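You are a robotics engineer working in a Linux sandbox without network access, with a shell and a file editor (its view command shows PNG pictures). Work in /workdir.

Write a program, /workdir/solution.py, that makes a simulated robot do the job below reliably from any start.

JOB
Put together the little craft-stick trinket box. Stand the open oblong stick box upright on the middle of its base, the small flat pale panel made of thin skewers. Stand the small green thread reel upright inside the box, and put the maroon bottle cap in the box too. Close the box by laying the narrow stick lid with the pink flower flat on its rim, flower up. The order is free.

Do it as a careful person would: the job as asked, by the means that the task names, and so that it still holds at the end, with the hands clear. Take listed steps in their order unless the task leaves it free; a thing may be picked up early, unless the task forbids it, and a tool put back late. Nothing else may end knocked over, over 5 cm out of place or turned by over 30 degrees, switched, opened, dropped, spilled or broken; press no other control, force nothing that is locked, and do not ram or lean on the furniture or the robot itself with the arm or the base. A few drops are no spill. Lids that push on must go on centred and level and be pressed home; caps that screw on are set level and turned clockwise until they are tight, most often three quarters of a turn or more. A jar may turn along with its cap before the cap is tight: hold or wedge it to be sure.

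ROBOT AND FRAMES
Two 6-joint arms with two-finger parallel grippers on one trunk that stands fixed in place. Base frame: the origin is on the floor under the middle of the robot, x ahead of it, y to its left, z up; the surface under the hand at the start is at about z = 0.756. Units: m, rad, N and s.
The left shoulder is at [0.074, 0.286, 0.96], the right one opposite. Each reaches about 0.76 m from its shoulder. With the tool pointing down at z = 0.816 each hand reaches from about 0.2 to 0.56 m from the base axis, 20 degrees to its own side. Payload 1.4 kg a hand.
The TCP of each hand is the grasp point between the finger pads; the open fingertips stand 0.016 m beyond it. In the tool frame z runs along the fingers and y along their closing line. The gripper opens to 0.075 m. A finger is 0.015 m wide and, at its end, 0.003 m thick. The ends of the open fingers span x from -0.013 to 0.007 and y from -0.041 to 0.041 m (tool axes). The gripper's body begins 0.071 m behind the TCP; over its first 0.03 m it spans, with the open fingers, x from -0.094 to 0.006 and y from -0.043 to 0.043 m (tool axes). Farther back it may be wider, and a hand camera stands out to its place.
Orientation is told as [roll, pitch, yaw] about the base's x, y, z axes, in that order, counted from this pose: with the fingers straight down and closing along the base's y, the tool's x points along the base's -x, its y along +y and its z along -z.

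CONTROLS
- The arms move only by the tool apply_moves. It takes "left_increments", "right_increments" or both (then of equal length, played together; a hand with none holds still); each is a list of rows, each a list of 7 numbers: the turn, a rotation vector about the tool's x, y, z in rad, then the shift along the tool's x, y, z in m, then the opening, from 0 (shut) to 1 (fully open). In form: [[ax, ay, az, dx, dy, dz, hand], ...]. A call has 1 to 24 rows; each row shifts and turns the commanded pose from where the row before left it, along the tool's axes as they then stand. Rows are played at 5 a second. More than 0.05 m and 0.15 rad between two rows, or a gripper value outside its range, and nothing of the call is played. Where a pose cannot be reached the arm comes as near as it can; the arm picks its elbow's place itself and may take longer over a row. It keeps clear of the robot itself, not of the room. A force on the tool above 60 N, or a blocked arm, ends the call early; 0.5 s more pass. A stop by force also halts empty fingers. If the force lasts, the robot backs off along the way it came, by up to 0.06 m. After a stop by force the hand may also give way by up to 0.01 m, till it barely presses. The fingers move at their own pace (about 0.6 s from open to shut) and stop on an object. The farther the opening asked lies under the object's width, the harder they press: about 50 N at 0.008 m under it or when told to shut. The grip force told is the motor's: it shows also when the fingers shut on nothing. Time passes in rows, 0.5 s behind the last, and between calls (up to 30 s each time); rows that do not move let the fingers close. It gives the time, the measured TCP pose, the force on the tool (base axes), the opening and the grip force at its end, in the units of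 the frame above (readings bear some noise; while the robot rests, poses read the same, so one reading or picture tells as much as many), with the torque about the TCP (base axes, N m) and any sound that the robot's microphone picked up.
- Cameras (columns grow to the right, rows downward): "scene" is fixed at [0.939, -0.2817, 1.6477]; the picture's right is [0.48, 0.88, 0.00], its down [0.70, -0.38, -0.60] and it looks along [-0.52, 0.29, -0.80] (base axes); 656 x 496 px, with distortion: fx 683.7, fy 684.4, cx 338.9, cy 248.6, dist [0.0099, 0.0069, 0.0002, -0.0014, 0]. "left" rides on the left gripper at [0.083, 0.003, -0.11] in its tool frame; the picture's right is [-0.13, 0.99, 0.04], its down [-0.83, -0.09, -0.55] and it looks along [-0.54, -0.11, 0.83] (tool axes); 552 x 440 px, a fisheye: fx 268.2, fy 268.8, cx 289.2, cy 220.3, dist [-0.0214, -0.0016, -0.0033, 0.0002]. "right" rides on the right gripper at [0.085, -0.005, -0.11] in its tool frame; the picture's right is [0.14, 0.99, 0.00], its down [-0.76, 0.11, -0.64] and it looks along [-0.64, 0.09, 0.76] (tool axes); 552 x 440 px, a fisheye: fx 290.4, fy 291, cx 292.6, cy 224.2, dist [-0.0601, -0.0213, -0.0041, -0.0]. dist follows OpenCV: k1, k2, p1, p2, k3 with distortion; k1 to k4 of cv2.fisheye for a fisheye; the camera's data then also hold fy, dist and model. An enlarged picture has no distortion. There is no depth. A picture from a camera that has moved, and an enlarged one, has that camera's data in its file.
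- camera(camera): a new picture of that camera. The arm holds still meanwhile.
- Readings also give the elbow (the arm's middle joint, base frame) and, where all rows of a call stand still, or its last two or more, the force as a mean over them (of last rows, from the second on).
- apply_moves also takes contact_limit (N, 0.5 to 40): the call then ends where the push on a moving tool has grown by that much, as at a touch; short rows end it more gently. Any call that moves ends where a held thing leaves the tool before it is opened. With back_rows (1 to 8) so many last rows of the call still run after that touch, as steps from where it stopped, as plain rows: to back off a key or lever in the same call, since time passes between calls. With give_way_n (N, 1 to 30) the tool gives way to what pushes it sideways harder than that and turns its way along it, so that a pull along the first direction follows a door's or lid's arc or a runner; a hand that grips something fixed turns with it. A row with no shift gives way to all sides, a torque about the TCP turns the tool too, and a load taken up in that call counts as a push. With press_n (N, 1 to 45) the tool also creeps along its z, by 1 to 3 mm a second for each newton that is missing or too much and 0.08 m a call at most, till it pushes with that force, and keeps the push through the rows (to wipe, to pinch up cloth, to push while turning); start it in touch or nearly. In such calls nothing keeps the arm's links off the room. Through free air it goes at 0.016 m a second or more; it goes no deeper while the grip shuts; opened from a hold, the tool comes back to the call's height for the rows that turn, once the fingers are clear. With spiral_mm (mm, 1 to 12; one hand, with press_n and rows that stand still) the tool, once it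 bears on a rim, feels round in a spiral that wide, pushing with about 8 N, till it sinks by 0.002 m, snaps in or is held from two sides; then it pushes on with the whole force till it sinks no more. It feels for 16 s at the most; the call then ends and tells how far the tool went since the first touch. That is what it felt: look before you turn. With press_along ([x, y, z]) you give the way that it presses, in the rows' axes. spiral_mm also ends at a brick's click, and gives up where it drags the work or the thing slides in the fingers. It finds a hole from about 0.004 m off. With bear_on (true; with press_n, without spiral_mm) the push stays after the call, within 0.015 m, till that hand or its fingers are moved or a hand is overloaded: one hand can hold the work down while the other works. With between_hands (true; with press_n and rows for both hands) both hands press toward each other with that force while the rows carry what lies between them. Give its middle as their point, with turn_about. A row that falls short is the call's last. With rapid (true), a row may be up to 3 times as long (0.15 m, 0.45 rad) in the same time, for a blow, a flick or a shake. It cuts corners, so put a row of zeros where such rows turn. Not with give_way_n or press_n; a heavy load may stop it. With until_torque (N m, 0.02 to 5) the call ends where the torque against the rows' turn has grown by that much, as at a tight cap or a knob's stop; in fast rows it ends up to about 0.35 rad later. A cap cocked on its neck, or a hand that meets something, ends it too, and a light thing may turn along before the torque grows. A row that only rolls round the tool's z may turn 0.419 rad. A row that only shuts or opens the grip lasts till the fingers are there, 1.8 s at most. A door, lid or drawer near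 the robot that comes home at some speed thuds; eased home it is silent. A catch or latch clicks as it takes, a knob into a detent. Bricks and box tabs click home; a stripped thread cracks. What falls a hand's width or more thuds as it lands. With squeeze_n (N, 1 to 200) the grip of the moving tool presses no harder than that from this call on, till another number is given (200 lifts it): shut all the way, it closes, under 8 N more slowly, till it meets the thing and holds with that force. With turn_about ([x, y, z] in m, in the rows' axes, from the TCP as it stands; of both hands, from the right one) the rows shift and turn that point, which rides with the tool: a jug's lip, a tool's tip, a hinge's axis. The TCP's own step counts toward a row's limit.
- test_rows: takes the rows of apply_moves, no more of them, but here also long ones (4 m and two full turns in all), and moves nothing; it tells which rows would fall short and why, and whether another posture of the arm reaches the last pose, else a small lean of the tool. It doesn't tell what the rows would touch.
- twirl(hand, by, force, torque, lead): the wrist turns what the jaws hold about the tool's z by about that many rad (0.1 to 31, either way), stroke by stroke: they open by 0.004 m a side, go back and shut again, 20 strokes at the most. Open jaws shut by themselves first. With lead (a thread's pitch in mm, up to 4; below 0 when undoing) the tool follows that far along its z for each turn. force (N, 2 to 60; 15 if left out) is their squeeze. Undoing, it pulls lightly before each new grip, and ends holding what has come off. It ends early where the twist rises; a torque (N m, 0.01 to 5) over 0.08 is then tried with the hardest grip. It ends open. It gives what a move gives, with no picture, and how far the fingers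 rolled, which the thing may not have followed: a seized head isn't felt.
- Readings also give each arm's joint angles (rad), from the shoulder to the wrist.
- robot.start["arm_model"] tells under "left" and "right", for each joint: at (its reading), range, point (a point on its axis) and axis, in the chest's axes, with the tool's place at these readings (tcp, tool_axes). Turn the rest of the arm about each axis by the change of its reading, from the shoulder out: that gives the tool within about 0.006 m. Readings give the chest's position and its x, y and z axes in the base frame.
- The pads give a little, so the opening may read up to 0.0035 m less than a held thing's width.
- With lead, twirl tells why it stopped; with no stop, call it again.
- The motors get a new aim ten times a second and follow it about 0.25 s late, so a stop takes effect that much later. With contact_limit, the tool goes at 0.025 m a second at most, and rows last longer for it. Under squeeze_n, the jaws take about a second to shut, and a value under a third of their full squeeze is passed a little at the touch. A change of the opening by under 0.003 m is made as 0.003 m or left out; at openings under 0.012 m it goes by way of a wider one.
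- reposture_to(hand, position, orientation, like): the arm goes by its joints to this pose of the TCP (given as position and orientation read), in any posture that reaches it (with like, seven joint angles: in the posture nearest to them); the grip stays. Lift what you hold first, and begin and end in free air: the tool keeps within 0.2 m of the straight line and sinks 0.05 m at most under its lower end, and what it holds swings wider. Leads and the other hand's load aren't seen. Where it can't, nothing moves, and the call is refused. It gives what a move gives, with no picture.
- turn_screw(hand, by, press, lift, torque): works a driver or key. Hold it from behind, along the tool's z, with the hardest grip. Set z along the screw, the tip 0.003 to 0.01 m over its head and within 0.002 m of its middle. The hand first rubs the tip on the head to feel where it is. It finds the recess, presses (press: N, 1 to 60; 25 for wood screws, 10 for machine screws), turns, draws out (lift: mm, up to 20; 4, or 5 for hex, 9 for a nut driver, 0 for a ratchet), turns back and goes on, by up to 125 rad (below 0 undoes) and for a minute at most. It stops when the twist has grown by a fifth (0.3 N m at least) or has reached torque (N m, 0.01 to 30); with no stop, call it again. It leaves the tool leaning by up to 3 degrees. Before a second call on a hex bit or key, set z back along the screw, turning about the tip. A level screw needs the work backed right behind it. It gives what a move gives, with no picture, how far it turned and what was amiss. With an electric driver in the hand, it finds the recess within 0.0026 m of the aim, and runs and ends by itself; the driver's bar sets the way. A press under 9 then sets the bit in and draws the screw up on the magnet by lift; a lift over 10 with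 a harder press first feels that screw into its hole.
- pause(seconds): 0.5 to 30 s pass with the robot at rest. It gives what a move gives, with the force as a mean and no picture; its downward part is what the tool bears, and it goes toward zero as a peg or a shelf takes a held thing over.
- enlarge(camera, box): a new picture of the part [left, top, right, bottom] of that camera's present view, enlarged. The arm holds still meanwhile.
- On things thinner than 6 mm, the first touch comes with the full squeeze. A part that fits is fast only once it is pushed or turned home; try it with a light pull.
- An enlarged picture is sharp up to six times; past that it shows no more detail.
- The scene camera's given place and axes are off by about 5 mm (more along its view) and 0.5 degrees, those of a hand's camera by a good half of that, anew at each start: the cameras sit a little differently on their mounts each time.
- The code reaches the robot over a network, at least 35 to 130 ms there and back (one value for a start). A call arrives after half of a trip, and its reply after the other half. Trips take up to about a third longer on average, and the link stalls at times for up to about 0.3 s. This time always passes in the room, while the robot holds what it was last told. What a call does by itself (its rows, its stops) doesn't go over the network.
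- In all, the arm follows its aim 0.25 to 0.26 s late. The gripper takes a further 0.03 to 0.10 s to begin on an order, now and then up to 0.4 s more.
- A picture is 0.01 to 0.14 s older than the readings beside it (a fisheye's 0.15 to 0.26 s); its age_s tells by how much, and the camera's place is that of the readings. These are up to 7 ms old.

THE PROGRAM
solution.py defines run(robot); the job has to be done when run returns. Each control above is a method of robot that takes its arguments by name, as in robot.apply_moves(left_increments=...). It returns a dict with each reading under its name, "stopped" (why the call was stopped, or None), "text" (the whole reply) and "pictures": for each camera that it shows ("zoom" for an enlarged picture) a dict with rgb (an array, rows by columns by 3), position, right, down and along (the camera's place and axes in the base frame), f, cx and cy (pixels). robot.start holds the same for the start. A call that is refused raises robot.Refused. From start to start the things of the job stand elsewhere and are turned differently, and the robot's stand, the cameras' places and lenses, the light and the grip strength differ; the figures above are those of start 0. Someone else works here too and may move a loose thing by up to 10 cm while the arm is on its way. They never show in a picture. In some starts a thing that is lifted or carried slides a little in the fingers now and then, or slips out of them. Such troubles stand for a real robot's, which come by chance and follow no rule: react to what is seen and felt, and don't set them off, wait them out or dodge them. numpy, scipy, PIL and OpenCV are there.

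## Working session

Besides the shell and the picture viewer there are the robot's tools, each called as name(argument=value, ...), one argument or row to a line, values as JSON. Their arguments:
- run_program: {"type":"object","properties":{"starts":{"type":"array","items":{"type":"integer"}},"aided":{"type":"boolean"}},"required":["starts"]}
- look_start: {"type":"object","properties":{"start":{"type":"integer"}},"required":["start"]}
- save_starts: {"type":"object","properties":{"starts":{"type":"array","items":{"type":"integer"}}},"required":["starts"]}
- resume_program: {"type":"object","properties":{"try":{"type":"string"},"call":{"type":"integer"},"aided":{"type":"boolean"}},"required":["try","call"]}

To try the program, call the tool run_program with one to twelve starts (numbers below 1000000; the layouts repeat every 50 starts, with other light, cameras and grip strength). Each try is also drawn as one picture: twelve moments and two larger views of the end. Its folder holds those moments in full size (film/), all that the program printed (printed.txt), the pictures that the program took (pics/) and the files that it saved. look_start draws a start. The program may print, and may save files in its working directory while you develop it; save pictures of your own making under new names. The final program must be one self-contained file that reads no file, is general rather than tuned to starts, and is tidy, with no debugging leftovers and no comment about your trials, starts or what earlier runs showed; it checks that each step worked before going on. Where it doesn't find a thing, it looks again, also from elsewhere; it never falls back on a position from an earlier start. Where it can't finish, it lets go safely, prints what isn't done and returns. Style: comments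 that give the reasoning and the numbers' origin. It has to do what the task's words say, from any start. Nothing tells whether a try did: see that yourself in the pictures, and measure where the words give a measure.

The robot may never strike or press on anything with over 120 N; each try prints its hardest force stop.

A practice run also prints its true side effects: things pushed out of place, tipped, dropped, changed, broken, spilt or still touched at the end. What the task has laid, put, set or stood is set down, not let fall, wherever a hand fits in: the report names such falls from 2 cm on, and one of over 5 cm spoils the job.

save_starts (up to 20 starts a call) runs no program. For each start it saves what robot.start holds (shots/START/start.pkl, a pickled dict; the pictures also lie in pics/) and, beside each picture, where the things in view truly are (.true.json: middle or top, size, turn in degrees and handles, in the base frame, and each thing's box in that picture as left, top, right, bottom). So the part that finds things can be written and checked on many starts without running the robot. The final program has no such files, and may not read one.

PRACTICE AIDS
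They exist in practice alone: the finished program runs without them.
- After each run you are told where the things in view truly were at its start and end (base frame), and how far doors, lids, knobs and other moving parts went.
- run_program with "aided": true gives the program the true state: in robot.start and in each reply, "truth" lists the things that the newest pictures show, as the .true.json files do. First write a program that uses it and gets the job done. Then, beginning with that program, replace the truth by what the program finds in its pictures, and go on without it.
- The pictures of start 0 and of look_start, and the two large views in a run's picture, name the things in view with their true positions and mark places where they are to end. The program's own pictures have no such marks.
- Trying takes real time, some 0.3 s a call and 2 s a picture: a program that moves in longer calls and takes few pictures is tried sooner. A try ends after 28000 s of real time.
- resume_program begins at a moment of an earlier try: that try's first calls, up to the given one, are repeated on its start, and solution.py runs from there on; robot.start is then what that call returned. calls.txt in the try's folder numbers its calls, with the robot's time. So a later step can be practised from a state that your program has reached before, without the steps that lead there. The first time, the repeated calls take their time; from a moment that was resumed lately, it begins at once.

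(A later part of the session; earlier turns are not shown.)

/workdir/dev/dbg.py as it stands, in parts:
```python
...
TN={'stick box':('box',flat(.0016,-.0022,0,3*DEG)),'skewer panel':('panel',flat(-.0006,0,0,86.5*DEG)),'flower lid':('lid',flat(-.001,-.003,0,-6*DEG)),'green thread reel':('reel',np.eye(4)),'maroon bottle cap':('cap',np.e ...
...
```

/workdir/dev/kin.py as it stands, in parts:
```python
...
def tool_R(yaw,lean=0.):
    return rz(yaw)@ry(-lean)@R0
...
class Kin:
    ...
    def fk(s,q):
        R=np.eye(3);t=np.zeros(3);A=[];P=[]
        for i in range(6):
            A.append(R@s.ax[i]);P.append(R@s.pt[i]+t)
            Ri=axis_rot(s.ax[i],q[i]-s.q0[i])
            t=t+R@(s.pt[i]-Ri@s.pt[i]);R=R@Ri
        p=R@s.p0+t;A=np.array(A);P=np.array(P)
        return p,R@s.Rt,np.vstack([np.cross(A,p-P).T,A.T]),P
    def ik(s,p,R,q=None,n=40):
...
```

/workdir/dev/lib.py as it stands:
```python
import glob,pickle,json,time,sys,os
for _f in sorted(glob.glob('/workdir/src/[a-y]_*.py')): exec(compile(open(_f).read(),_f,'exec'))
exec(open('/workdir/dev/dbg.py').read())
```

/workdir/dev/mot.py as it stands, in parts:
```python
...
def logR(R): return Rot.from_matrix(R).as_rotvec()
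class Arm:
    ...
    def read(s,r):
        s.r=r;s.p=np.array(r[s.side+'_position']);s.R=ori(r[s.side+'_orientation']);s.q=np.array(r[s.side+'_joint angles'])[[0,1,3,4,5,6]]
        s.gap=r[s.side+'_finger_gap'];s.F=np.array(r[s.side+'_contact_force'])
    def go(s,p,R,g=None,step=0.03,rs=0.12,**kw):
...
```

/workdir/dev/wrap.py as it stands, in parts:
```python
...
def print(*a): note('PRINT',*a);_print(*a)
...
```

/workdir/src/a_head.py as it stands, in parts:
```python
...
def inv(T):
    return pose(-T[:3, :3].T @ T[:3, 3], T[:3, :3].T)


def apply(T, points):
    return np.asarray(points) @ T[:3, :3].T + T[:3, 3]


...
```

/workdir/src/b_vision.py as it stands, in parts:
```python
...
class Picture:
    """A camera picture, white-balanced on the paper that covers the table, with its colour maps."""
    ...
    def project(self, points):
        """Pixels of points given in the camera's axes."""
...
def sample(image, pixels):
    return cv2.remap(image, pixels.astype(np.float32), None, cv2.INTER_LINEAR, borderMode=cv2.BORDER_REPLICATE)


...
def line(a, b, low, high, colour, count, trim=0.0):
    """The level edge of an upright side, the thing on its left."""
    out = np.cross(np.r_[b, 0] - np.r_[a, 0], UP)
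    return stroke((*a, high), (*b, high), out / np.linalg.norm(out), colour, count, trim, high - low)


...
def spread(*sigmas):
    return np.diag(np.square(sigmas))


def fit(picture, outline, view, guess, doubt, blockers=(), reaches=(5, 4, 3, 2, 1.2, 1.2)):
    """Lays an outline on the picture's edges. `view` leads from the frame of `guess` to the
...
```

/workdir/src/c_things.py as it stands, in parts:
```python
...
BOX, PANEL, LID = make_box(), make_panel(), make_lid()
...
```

```bash
cd /workdir; grep -v "fit \|search" runs/009_start8/log.txt | cut -c1-170
```

```text
[8 7s] fill plan: stay 10.4 move [np.float64(11.2), np.float64(8.8), np.float64(9.3), np.float64(9.3), np.float64(10.8), np.float64(10.8), np.float64(1007.9), np.float64(
[8 7s] MOVE box to panel left lean 30 gap 0.075 cost 8.8 [-6.3  0.  45.4]
[11 18s] calibrate left [-2.   0.7 -2.9] 0.5729166666666666 #6
[13 18s] look box | true [493.9 -33.  758. ] yaw 11 tilt 0 err [-4.1  1.4  2.2] esttilt 0.0
[16 21s] look box | true [493.9 -33.  758. ] yaw 11 tilt 0 err [-1.7  1.1  1.8] esttilt 0.0
[16 21s]   miss [ 3.1 -0.7 -1.6 -0.6  0.2  0.3]
[25 27s] look box | true [493.9 -33.  758. ] yaw 11 tilt 0 err [-3.8  1.3  3.3] esttilt 0.0
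[25 27s]   miss [-1.3 -0.2  1.4 -0.  -0.1 -0.1]
[34 34s] look box | true [493.9 -33.  758. ] yaw 11 tilt 0 err [-4.2 -0.2  4.2] esttilt 0.0
[34 34s]   miss [ 0.2 -1.6 -0.5  0.1  0.1  0.2]
[34 34s]   at grip [ 0.2 -1.6 -0.5  0.1  0.1  0.2]
[36 37s]   gap 64.89999999999999 expected 64.6
[39 38s] hold box 64.9 | true [493.9 -31.  775. ] yaw 11 tilt 0 err [-5.3  0.1  4.3] esttilt 0.0
[41 40s] hold box 64.9 | true [493.9 -31.  776. ] yaw 11 tilt 0 err [-4.7 -0.3  3.3] esttilt 0.1
[43 40s] look panel | true [499.9  82.6 758. ] yaw 6 tilt 0 err [-5.6  3.6  2.2] esttilt 0.0
[45 43s] hold box 64.1 | true [500.7  82.9 764. ] yaw 5 tilt 2 err [-4.6  2.1  5.4] esttilt 2.1
[47 44s] look panel | true [498.9  85.6 758. ] yaw 8 tilt 0 err [-1.9  1.6  2.8] esttilt 0.0
[47 44s]   miss [ 2.5 -0.5  1.5  0.4 -0.5  2.7]
[54 49s] look panel | true [498.9  85.6 758. ] yaw 8 tilt 0 err [-3.5 -0.3  3. ] esttilt 0.0
[54 49s]   miss [-2.3 -1.2  0.6  0.1  0.  -0.3]
[56 50s] look panel | true [498.9  85.6 758. ] yaw 8 tilt 0 err [-4.2 -1.4  3.2] esttilt 0.0
[56 50s]   miss [-1.8 -0.9  1.  -0.1 -0.1 -0.4]
[62 54s] look panel | true [498.9  85.6 758. ] yaw 8 tilt 0 err [-2.6  0.3  3.7] esttilt 0.0
[62 54s]   miss [ 2.2  0.8  0.6 -0.1 -0.2  0.4]
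[71 60s] look panel | true [498.9  85.6 758. ] yaw 8 tilt 0 err [-3.5  1.   3.6] esttilt 0.0
[71 60s]   miss [-0.4  0.3  1.3 -0.1 -0.2 -0.1]
[73 61s] look panel | true [498.9  85.6 758. ] yaw 8 tilt 0 err [-2.8 -0.3  3.6] esttilt 0.0
[73 61s]   at seat [-1.1  0.7 -1.5  0.2  0.2 -0. ] | true [501.7  83.9 768. ] yaw 7 tilt 0 err [-4.4  0.5  2.1] esttilt 0.3
[86 72s] fill plan: stay 6.0 move []
[86 72s] MOVE cap to box left lean 10 gap 0.016 cost 2.5 [-0.8 16.5 23. ]
[88 79s] calibrate left [-2.   0.8 -2.6] 0.8020833333333334 #28
[90 79s] look cap | true [475. 330. 758.] yaw 24 tilt 0 err [-3.2  1.   2.4] esttilt 0.0
[98 90s] look cap | true [475. 330. 758.] yaw 24 tilt 0 err [-2.   0.9  1.9] esttilt 0.0
[98 90s]   miss [ 0.4  0.1 -0.3 -0.1 -0.1 -0.2]
[103 94s] look cap | true [475. 330. 758.] yaw 24 tilt 0 err [-2.4  1.2  1.1] esttilt 0.0
[103 94s]   miss [-0.6 -0.1 -1.8  0.1 -0.2  0. ]
[107 96s] look cap | true [475. 330. 758.] yaw 24 tilt 0 err [-1.7  0.9  1.3] esttilt 0.0
[107 96s]   miss [ 0.2 -0.1  1.3  0.   0.1 -0.2]
[107 96s]   at grip [ 0.2 -0.1  1.3  0.   0.1 -0.2]
[109 98s]   gap 3.5 expected 2.5
[112 100s] hold cap 3.4 | true [475. 331. 773.] yaw 19 tilt 1 err [-1.6  1.7  1.7] esttilt 0.7
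[114 103s] hold cap 3.4 | true [497. 167. 823.] yaw -21 tilt 3 err [-3.3  1.4  2.5] esttilt 1.4
[116 103s] look box | true [501.7  84.9 765. ] yaw 7 tilt 0 err [-3.5  0.5 -1. ] esttilt 0.0
[118 107s] hold cap 3.5 | true [485.  83. 819.] yaw -41 tilt 3 err [-3.8  1.1  3.1] esttilt 1.5
[120 107s] look box | true [501.7  84.9 765. ] yaw 7 tilt 0 err [-5.8  0.4 -0.5] esttilt 0.0
[120 107s]   miss [-1.8 -0.1  1.4 -0.2 -0.2  0.1]
[125 110s] look box | true [501.7  84.9 765. ] yaw 7 tilt 0 err [-4.6  0.3  1. ] esttilt 0.0
[125 110s]   miss [ 0.4  0.4  0.6  0.2  0.4 -0. ]
[134 117s] look box | true [500.7  84.9 765. ] yaw 7 tilt 0 err [-3.7  1.8  0.5] esttilt 0.0
[134 117s]   miss [-1.3  1.3 -4.  -0.  -0.   0.1]
[141 122s] look box | true [499.7  84.9 765. ] yaw 7 tilt 0 err [-3.4  2.9  0.5] esttilt 0.0
[141 122s]   miss [-0.5 -0.   0.1 -0.1  0.   0. ]
[150 128s] look box | true [499.7  84.9 763. ] yaw 7 tilt 1 err [-4.1  1.4  2.8] esttilt 0.0
[150 128s]   miss [-0.9 -1.7  2.4  0.2  0.1 -0.6]
[155 131s] look box | true [499.7  84.9 765. ] yaw 7 tilt 0 err [-4.7  0.7 -0.1] esttilt 0.0
[155 131s]   miss [-1.8 -0.6 -0.6  0.1  0.3  0.4]
[159 134s] look box | true [499.7  84.9 765. ] yaw 7 tilt 0 err [-4.8  0.5  0.4] esttilt 0.0
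[159 134s]   miss [ 0.8  0.3  0.7 -0.1 -0.   0. ]
[161 135s] look box | true [499.7  84.9 765. ] yaw 7 tilt 0 err [-4.9  0.7 -0.1] esttilt 0.0
[161 135s]   at seat [-1.8  1.6 -3.2  0.2  0.6  0.1] | true [481.  80. 774.] yaw -42 tilt 2 err [-3.   1.5  3. ] esttilt 0.6
[174 147s] fill plan: stay 3.5 move []
[174 147s] MOVE reel to box left lean 20 gap 0.048 cost 3.5 [-3.6  0.  29.4]
[177 154s] look reel | true [515. 272. 758.] yaw 75 tilt 0 err [-0.1  0.8 -0.4] esttilt 0.0
[184 160s] look reel | true [515. 272. 758.] yaw 75 tilt 0 err [ 0.3  0.2 -0.4] esttilt 0.0
[184 160s]   miss [-0.1 -0.7 -0.4 -0.1 -0.2 -0.1]
[189 164s] look reel | true [515. 272. 758.] yaw 75 tilt 0 err [ 0.8 -0.4 -0.5] esttilt 0.0
[189 164s]   miss [ 0.  -0.4  0.3  0.1 -0.   0. ]
[189 164s]   at grip [ 0.  -0.4  0.3  0.1 -0.   0. ]
[191 167s]   gap 30.4 expected 32.0
[194 169s] hold reel 30.4 | true [517. 272. 774.] yaw 75 tilt 0 err [-0.9 -0.1  0.1] esttilt 0.7
[196 171s] hold reel 30.4 | true [528. 163. 818.] yaw 79 tilt 1 err [-1.5 -0.7  0.5] esttilt 0.7
[198 171s] look box | true [499.7  84.9 765. ] yaw 7 tilt 0 err [-2.1 -1.  -2.2] esttilt 0.0
[200 174s] hold reel 30.4 | true [520.  87. 822.] yaw 83 tilt 1 err [-2.  -0.2  0.1] esttilt 0.7
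[202 175s] look box | true [499.7  84.9 765. ] yaw 7 tilt 0 err [-4.7  0.1 -2.1] esttilt 0.0
[202 175s]   miss [-2.5  0.3  1.3 -0.2  0.1 -0.1]
[207 178s] look box | true [499.7  84.9 765. ] yaw 7 tilt 0 err [-3.5 -0.3  0.5] esttilt 0.0
[207 178s]   miss [ 0.3  0.4  2.9  0.1 -0.1 -0.2]
[210 180s] look box | true [499.7  84.9 765. ] yaw 7 tilt 0 err [-3.5  0.3  0.8] esttilt 0.0
[210 180s]   miss [ 0.1  0.3  0.3 -0.1  0.1 -0.3]
[219 187s] look box | true [499.7  84.9 765. ] yaw 7 tilt 0 err [-3.   0.3  1.2] esttilt 0.0
[219 187s]   miss [ 3.  -0.9  3.1 -0.2 -0.7 -0.1]
[225 190s] look box | true [499.7  84.9 765. ] yaw 7 tilt 0 err [-3.8  1.6  0. ] esttilt 0.0
[225 190s]   miss [-1.   0.7 -2.1  0.   0.2  0.1]
[231 194s] look box | true [499.7  84.9 765. ] yaw 7 tilt 0 err [-2.7  1.2  0.6] esttilt 0.0
[231 194s]   miss [ 1.1 -0.4 -0.2  0.  -0.1 -0.1]
[236 198s] look box | true [503.7  84.9 765. ] yaw 7 tilt 0 err [-3.5  0.9 -0.5] esttilt 0.0
[236 198s]   miss [ 2.7 -0.8 -0.4 -0.  -0.1 -0.5]
[239 200s] look box | true [503.7  84.9 765. ] yaw 7 tilt 0 err [-3.5  0.7 -0.7] esttilt 0.0
[239 200s]   miss [ 0.  -0.6 -0.6 -0.1  0.1  0. ]
[241 201s] look box | true [503.7  84.9 765. ] yaw 7 tilt 0 err [-3.9  0.2 -0.9] esttilt 0.0
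[241 201s]   at seat [-1.8  0.2 -0.6  0.   0.3  0.1] | true [523.  86. 774.] yaw 82 tilt 1 err [-1.4  1.5 -0.2] esttilt 0.3
[254 214s] MOVE lid to box left lean 10 gap 0.058 cost 3.3 [-15.3   0.   17. ]
[258 223s] look lid | true [340.8  -7.8 758. ] yaw -82 tilt 0 err [0.1 2.6 3.3] esttilt 0.0
[264 229s] look lid | true [340.8  -7.8 758. ] yaw -82 tilt 0 err [-0.3  1.8  2.5] esttilt 0.0
[264 229s]   miss [ 0.  -0.8  0.1 -0.1 -0.2 -0.2]
[267 231s] look lid | true [340.8  -7.8 758. ] yaw -82 tilt 0 err [-0.7  1.7  1.7] esttilt 0.0
[267 231s]   miss [-1.2  0.2 -1.4  0.3  0.2 -0. ]
[269 232s] look lid | true [340.8  -7.8 758. ] yaw -82 tilt 0 err [-0.8  1.8  1.5] esttilt 0.0
[269 232s]   at grip [ 0.3 -0.3  1.8  0.2  0.3 -0.1]
[271 235s]   gap 38.699999999999996 expected 38.70540239611927
[274 237s] hold lid 38.7 | true [337.8  -9.9 770. ] yaw -79 tilt 1 err [-0.7  1.9  3.1] esttilt 0.7
[276 240s] hold lid 38.7 | true [399.3   8.4 823. ] yaw -47 tilt 1 err [0.6 5.6 2.5] esttilt 0.7
[278 240s] look box | true [501.8  86.9 765. ] yaw 8 tilt 0 err [-5.9  1.8  1.1] esttilt 0.0
[280 245s] hold lid 38.7 | true [497.8  80.8 818. ] yaw 8 tilt 4 err [-3.9  4.8  7.2] esttilt 0.6
[282 246s] look box | true [501.8  86.9 765. ] yaw 8 tilt 0 err [-4.8  1.7  0.7] esttilt 0.0
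[282 246s]   miss [ 0.8 -0.2 -0.2  0.2 -0.2  0. ]
[294 252s] PRINT the box is not where it was
```

View /workdir/runs/009_start8/film.png

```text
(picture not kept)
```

```bash
cd /workdir; cat > dev/exp6.py <<'E'
def run(robot):
    out=[]
    for side,p,R in (('right',[0.48,-0.22,0.88],tool_R(0.3,0.35)),('left',[0.42,0.2,0.88],tool_R(0.7,0.2))):
        a=Arm(robot,side);a.go(p,R);q0,ok=a.kin.ik(np.array(p),R,a.q)
        seq=[0]+list(range(2,30,2))+list(range(30,-30,-2))+list(range(-30,20,5))+list(range(20,-21,-5))
        for d in seq:
            q=q0+d*1e-3;pp,RR,_,_=a.kin.fk(q);a.go(pp,RR)
            qm=a.q.copy()
            for _ in range(3):
                p1,R1,J,_=a.kin.fk(qm);qm=qm+np.linalg.solve(J,np.r_[a.p-p1,logR(a.R@R1.T)])
            out.append((side,d,(a.q-q0)*1e3,(qm-q0)*1e3))
        a.go([0.25,np.sign(p[1])*0.45,0.98],tool_R(0))
    pickle.dump(out,open('log.pkl','wb'))
E
cat dev/kin.py dev/mot.py dev/exp6.py > solution.py
```

```text
(no output)
```

run_program(
  starts=[8,1],
  aided=true,
)

```text
start 8: the program ran to its end; ended at 108 s after 132 calls; force stops 0; side effects: none; picture: runs/010_start8/film.png
truly, at the start (base frame, m): stick box middle [0.492, -0.031, 0.78], turned 8.0 degrees; middle of the skewer panel, across the skewers top [0.5, 0.082, 0.765], turned -81.0 degrees; green thread reel middle [0.515, 0.272, 0.768], turned 75.0 degrees; stick box top [0.493, -0.033, 0.767], turned 12.0 degrees; maroon bottle cap middle [0.475, 0.33, 0.764], turned 24.0 degrees; flower lid middle [0.344, -0.008, 0.771], turned -76.0 degrees; peg lever middle [0.347, 0.242, 0.768], turned to -0.0 degrees (shut 0.0, open 16.0); clamping peg middle [0.346, 0.249, 0.761], turned -84.0 degrees; skewer panel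 middle [0.5, 0.082, 0.761], turned -81.0 degrees; pen stand with a star middle [0.642, 0.213, 0.799], turned -136.0 degrees
truly, at the end (base frame, m): stick box middle [0.492, -0.031, 0.78], turned 8.0 degrees; middle of the skewer panel, across the skewers top [0.5, 0.082, 0.765], turned -81.0 degrees; green thread reel middle [0.515, 0.272, 0.768], turned 75.0 degrees; stick box top [0.493, -0.033, 0.767], turned 12.0 degrees; maroon bottle cap middle [0.475, 0.33, 0.764], turned 24.0 degrees; flower lid middle [0.344, -0.008, 0.771], turned -76.0 degrees; peg lever middle [0.347, 0.242, 0.768], turned to -0.0 degrees (shut 0.0, open 16.0); clamping peg middle [0.346, 0.249, 0.761], turned -84.0 degrees; cotton rag middle [0.359, 0.792, 0.758], its own corners [[0.188, 0.893, 0.759], [0.251, 0.64, 0.76], [0.51, 0.698, 0.758], [0.448, 0.95, 0.76]], 100% lying open
truly, parts that move: peg lever turns from 0 (shut) to 16 (open) degrees: -0 at the start, -0 to -0 on the way, -0 at the end

start 1: the program ran to its end; ended at 109 s after 132 calls; force stops 0; side effects: none; picture: runs/010_start1/film.png
truly, at the start (base frame, m): stick box middle [0.593, -0.148, 0.784], turned 143.0 degrees; middle of the skewer panel, across the skewers top [0.534, 0.031, 0.768], turned 166.0 degrees; green thread reel middle [0.55, 0.158, 0.771], turned -18.0 degrees; stick box top [0.594, -0.146, 0.77], turned 147.0 degrees; maroon bottle cap middle [0.454, 0.258, 0.767], turned -11.0 degrees; flower lid middle [0.433, -0.229, 0.774], turned 100.0 degrees; peg lever middle [0.434, 0.081, 0.772], turned to -0.0 degrees (shut 0.0, open 16.0); clamping peg middle [0.433, 0.087, 0.764], turned -85.0 degrees; skewer panel middle [0.534, 0.031, 0.764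], turned 166.0 degrees
truly, at the end (base frame, m): stick box middle [0.593, -0.148, 0.784], turned 143.0 degrees; middle of the skewer panel, across the skewers top [0.534, 0.031, 0.768], turned 166.0 degrees; green thread reel middle [0.55, 0.158, 0.771], turned -18.0 degrees; stick box top [0.594, -0.146, 0.77], turned 147.0 degrees; maroon bottle cap middle [0.454, 0.258, 0.767], turned -11.0 degrees; flower lid middle [0.433, -0.229, 0.774], turned 100.0 degrees; cotton rag middle [0.449, 0.771, 0.762], its own corners [[0.281, 0.877, 0.762], [0.337, 0.622, 0.763], [0.597, 0.673, 0.762], [0.542, 0.926, 0.763]], 100% lying open
truly, parts that move: peg lever turns from 0 (shut) to 16 (open) degrees: -0 at the start, -0 to -0 on the way, -0 at the end
```

```bash
cd /workdir; cat > dev/plot.py <<'E'
import cv2,numpy as np
def panel(series,w=310,h=260,yr=(-45,45),title=''):
    im=np.full((h,w,3),255,np.uint8);n=max(len(s) for s,_ in series)
    Y=lambda v:int(h-(v-yr[0])/(yr[1]-yr[0])*h)
    for g in range(int(yr[0]//10*10),int(yr[1])+1,10): cv2.line(im,(0,Y(g)),(w,Y(g)),(225,225,225) if g else (150,150,150))
    for s,c in series:
        P=[(int(i*(w-6)/n)+3,Y(v)) for i,v in enumerate(s)]
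        for a,b in zip(P,P[1:]): cv2.line(im,a,b,c,1,cv2.LINE_AA)
        for a in P: cv2.circle(im,a,1,c,-1)
    cv2.putText(im,title,(4,14),0,0.45,(0,0,0));cv2.rectangle(im,(0,0),(w-1,h-1),(0,0,0));return im
E
cat > dev/t9.py <<'E'
import pickle;exec(open('dev/plot.py').read())
rows=[]
for s in (8,1):
    L=pickle.load(open(f'runs/010_start{s}/log.pkl','rb'))
    for side in ('right','left'):
        D=[l for l in L if l[0]==side];d=[l[1] for l in D];Q=np.array([l[3] for l in D])
        rows.append(np.hstack([panel([(d,(200,120,0)),(Q[:,j],(0,0,220))],title=f'{s} {side} J{j+1}') for j in range(6)]))
cv2.imwrite('dev/a.png',np.vstack(rows))
E
python dev/t9.py
```

```text
(no output)
```

View /workdir/dev/a.png

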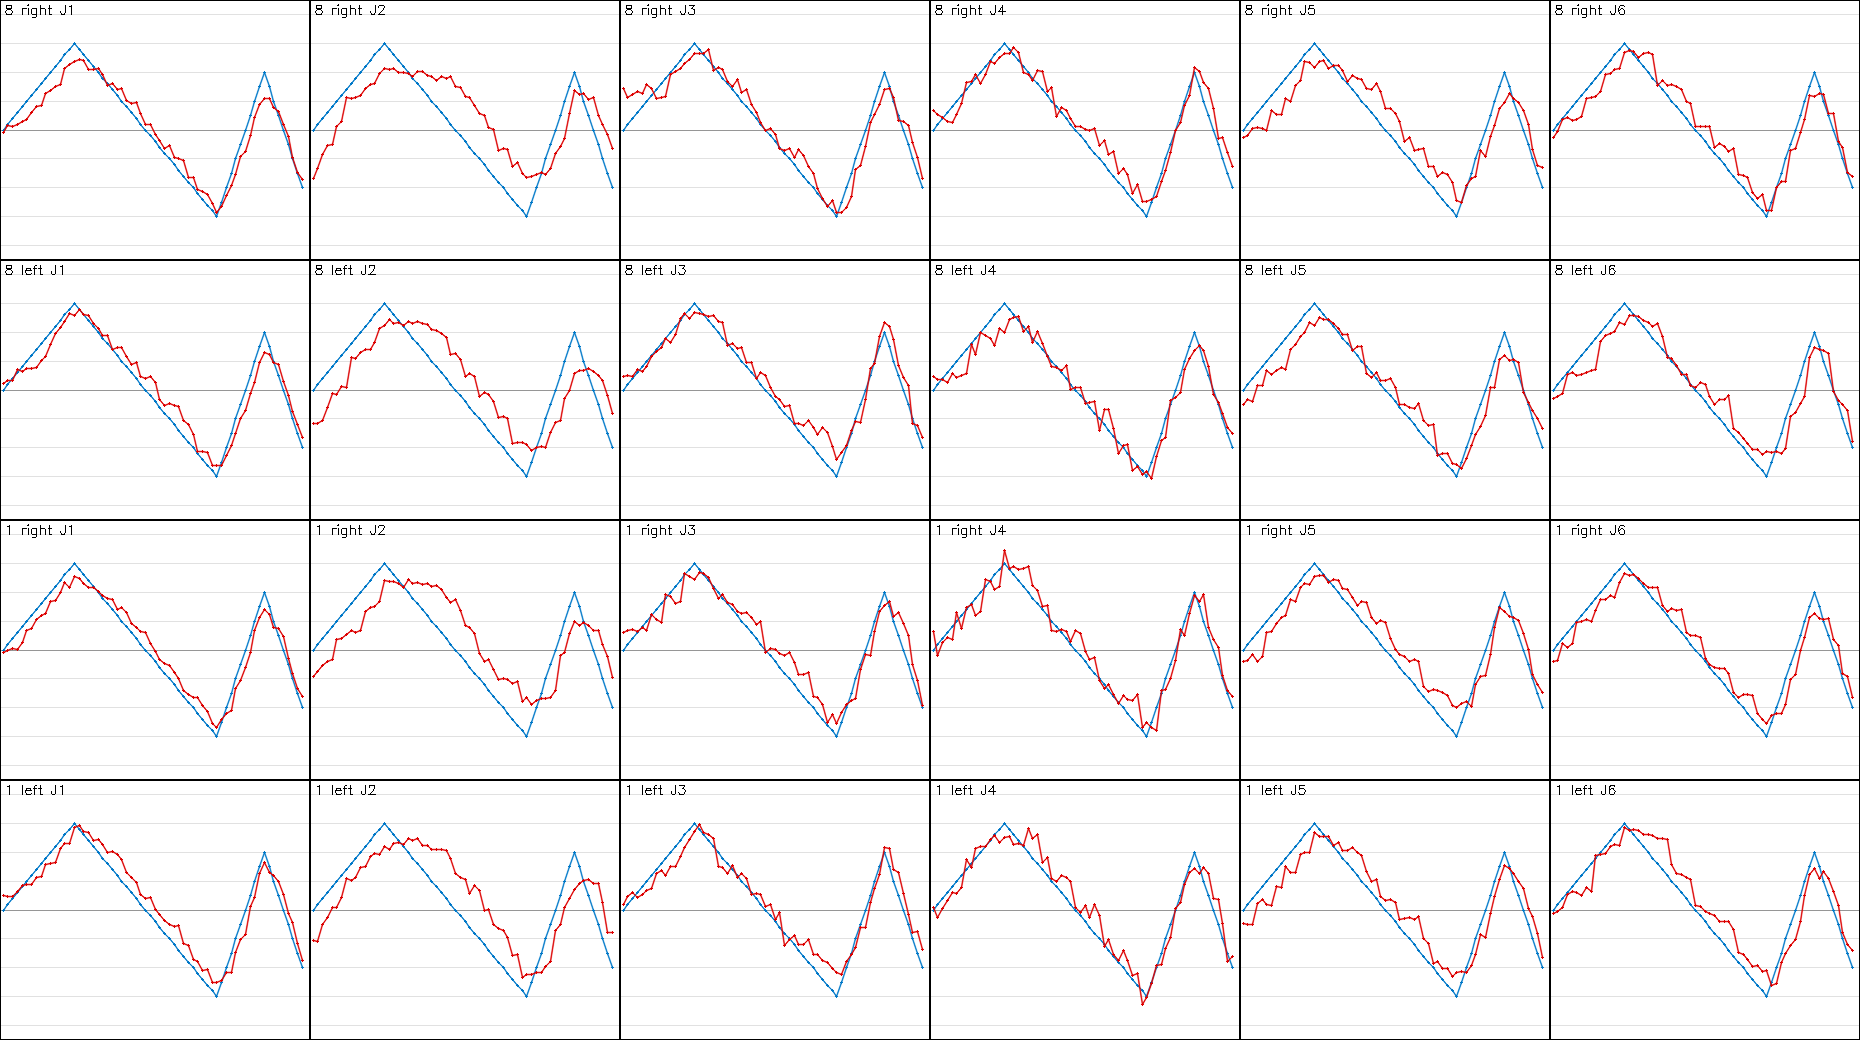

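```bash
cd /workdir; grep "fit \|search" runs/009_start8/log.txt | tail -16 | cut -c1-150; cat > dev/show.py <<'E'
import sys,cv2,numpy as np,glob
d=glob.glob(f'/workdir/runs/{sys.argv[1]}*')[0];ims=[cv2.resize(cv2.imread(f'{d}/v{int(n):03d}.jpg'),(440,440),interpolation=cv2.INTER_AREA) for n in sys.argv[2:]]
for im,n in zip(ims,sys.argv[2:]): cv2.putText(im,n,(5,18),0,0.6,(0,255,255),2)
c=min(4,len(ims));ims+=[ims[0]*0]*(-len(ims)%c)
cv2.imwrite('/workdir/dev/a.png',np.vstack([np.hstack(ims[i:i+c]) for i in range(0,len(ims),c)]))
E
grep "fit " runs/009_start8/log.txt | awk '{k=$4" "$5; a[k]=a[k]" "$6} END{for(k in a) print k":"a[k]}'
```

```text
[254 214s]   fit scene panel 0.87 [ 0.6 -0.8  1.3  0.   0.2  0. ] #71
[257 223s]   search lid [(0.98, [-6.0, -1.0, 0.0]), (0.93, [-3.0, 6.0, 12.0]), (0.88, [-5.0, -5.0, -12.0])] #72
[258 223s]   fit left lid 0.81 [ 2.1  2.2  5.6 -0.2  0.   0.4] #73
[264 229s]   fit left lid 0.78 [-0.5 -0.8 -0.9 -0.1  0.   0.1] #74
[267 231s]   fit left lid 0.81 [-0.4 -0.2 -0.8 -0.1  0.1 -0.2] #75
[269 232s]   fit left lid 0.79 [-0.   0.  -0.2 -0.1  0.1 -0.1] #76
[274 237s]   fit left lid 0.66 [-3.6  0.2  1.4 -0.6  0.  -2.7] #77
[276 240s]   fit left lid 0.67 [-0.3  0.3 -0.4 -0.8 -0.8 -0.4] #78
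[277 240s]   search box [(0.93, [12.0, -0.0, -12.0]), (0.92, [-6.0, 1.0, 0.0]), (0.41, [-29.0, 6.0, 12.0])] #79
[278 240s]   fit left box 0.94 [-12.5   2.4   9.8   0.2   0.1   0.4] #80
[280 245s]   fit left lid 0.31 [ 4.1 -2.4 -1.7 -0.   5.8 -1.6] #81
[282 246s]   fit left box 0.65 [ 1.2 -0.1 -0.4  0.1  0.   0.3] #82
[291 252s]   fit left box 0.39 [-1.3 -0.4  3.3 -0.   0.  -1. ] #83
[292 252s]   search box [(0.22, [-30.0, -5.0, 0.0]), (0.17, [7.0, -9.0, 0.0])] #84
[293 252s]   fit left box 0.35 [ 2.9 -0.3 -3.   0.   0.1 -3.6] #85
[294 252s]   fit left box 0.19 [-1.2  4.2 -1.   0.   0.   6.9] #86
left cap: 0.93 0.98 0.98 0.98 1.0 0.95 1.0
scene lid: 0.81 0.8 0.8 0.81
left lid: 0.81 0.78 0.81 0.79 0.66 0.67 0.31
scene box: 0.9 0.85 0.85 0.85
left panel: 0.9 1.0 1.0 1.0 1.0 1.0 0.94
left box: 0.92 0.94 0.94 0.95 0.83 0.83 0.86 0.82 0.98 0.98 0.98 0.97 0.89 0.97 0.97 0.97 0.95 0.9 0.88 0.87 0.97 0.98 0.95 0.95 0.98 0.97 0.94 0.65 0.39 0.35 0.19
left reel: 1.0 1.0 1.0 1.0 1.0 0.91
scene reel: 1.0 1.0 1.0
scene cap: 0.77 0.77
scene panel: 0.86 0.83 0.86 0.87
```

```bash
cd /workdir; python dev/show.py 009 76 77 81 82 83 20 44 62
```

```text
(no output)
```

View /workdir/dev/a.png

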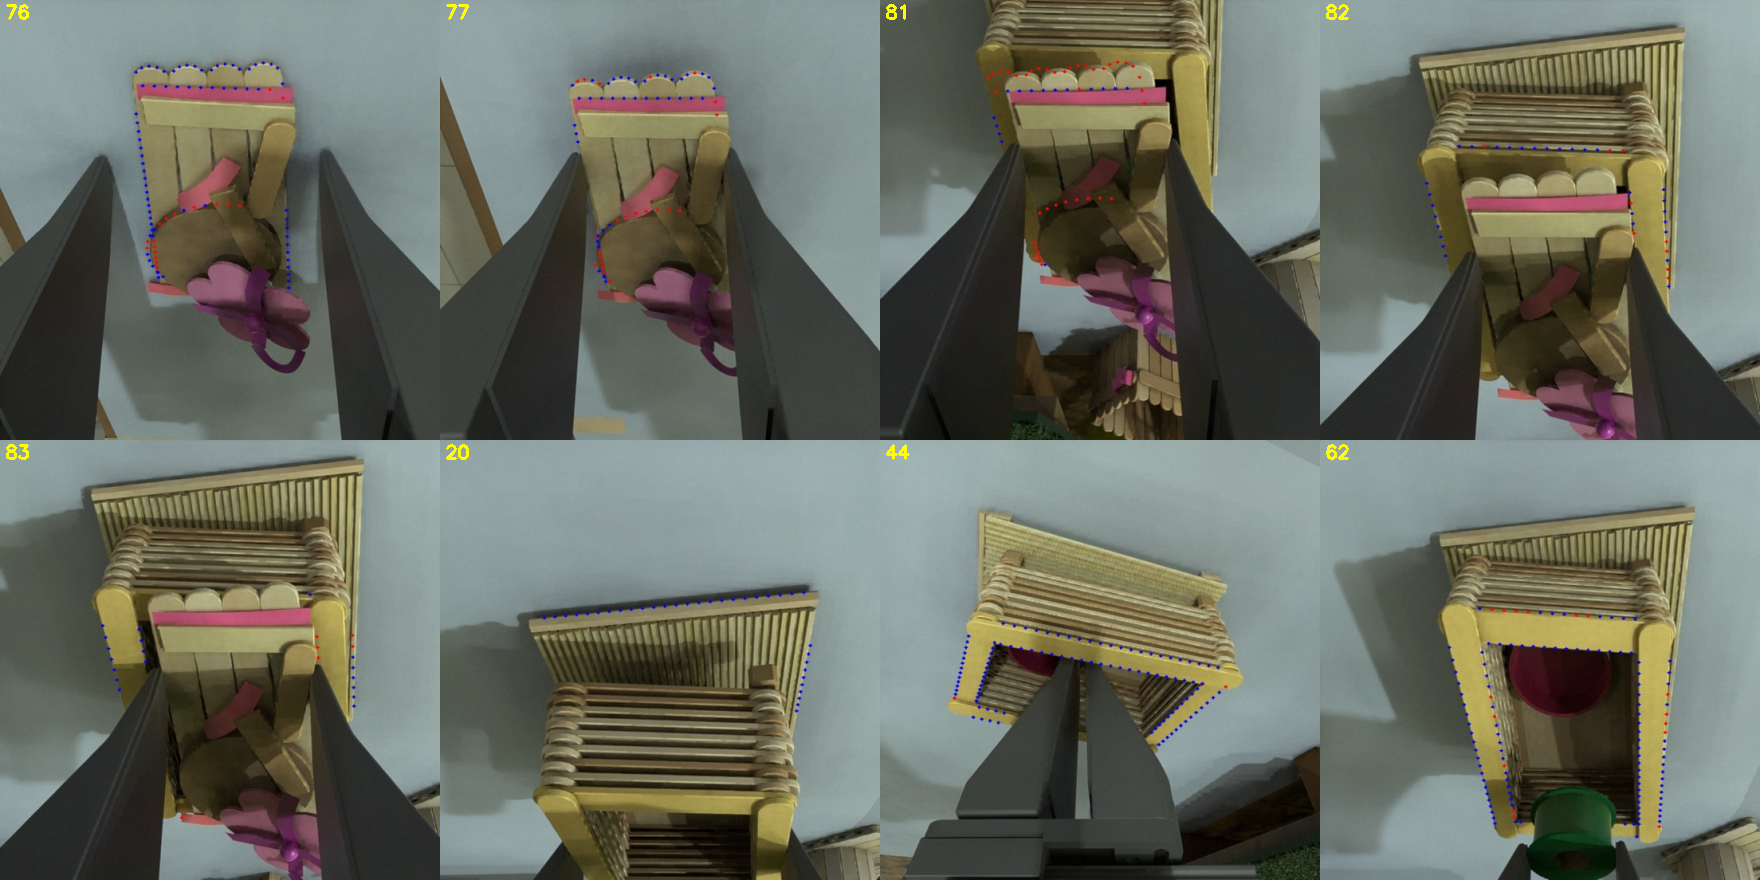

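```bash
cd /workdir; cat > dev/t10.py <<'E'
exec(open('/workdir/dev/lib.py').read())
V,data=pickle.load(open('dev/ba.pkl','rb'))
def mean_ortho(name,thing,z,hx,hy,res=0.00013,off=np.eye(4)):
    ims=[]
    for d in data[name]:
        if d['side']=='scene' or d['q'][0]<0.6 or d['h'].get('tag')=='stair': continue
        pic=Picture(d['z']);P,_,q=fit(pic,thing.outline,inv(pic.pose),d['To']@off,spread(.003,.003,.003,.02,.02,.03),reaches=(2,1.2,1.2))
        X,Y=np.meshgrid(np.arange(-hx,hx,res),np.arange(hy,-hy,-res))
        ims.append(sample(pic.rgb,pic.project(apply(inv(pic.pose)@P,np.dstack([X,Y,0*X+z])))))
    im=(np.clip(np.median(ims,0),0,1.1)/1.1*255).astype(np.uint8);print(len(ims))
    for x in np.arange(-0.1,0.101,0.005):
        for y in np.arange(-0.1,0.101,0.005):
            cv2.drawMarker(im,(int(round((x+hx)/res)),int(round((hy-y)/res))),(255,0,0) if abs(x)<1e-6 or abs(y)<1e-6 else (0,0,255),cv2.MARKER_CROSS,9 if round(x*200)%2==0 and round(y*200)%2==0 else 3,1)
    return im
a=mean_ortho('flower lid',LID,0.002,0.06,0.042);b=mean_ortho('stick box',BOX,0.0453,0.06,0.042,off=TN['stick box'][1]);c=mean_ortho('flower lid',LID,0.004,0.06,0.042);d=mean_ortho('flower lid',LID,0.018,0.06,0.042)
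cv2.imwrite('dev/a.png',np.vstack([np.hstack([a,b]),np.hstack([c,d])])[...,::-1])
E
python dev/t10.py
```

```text
19
27
19
19
```

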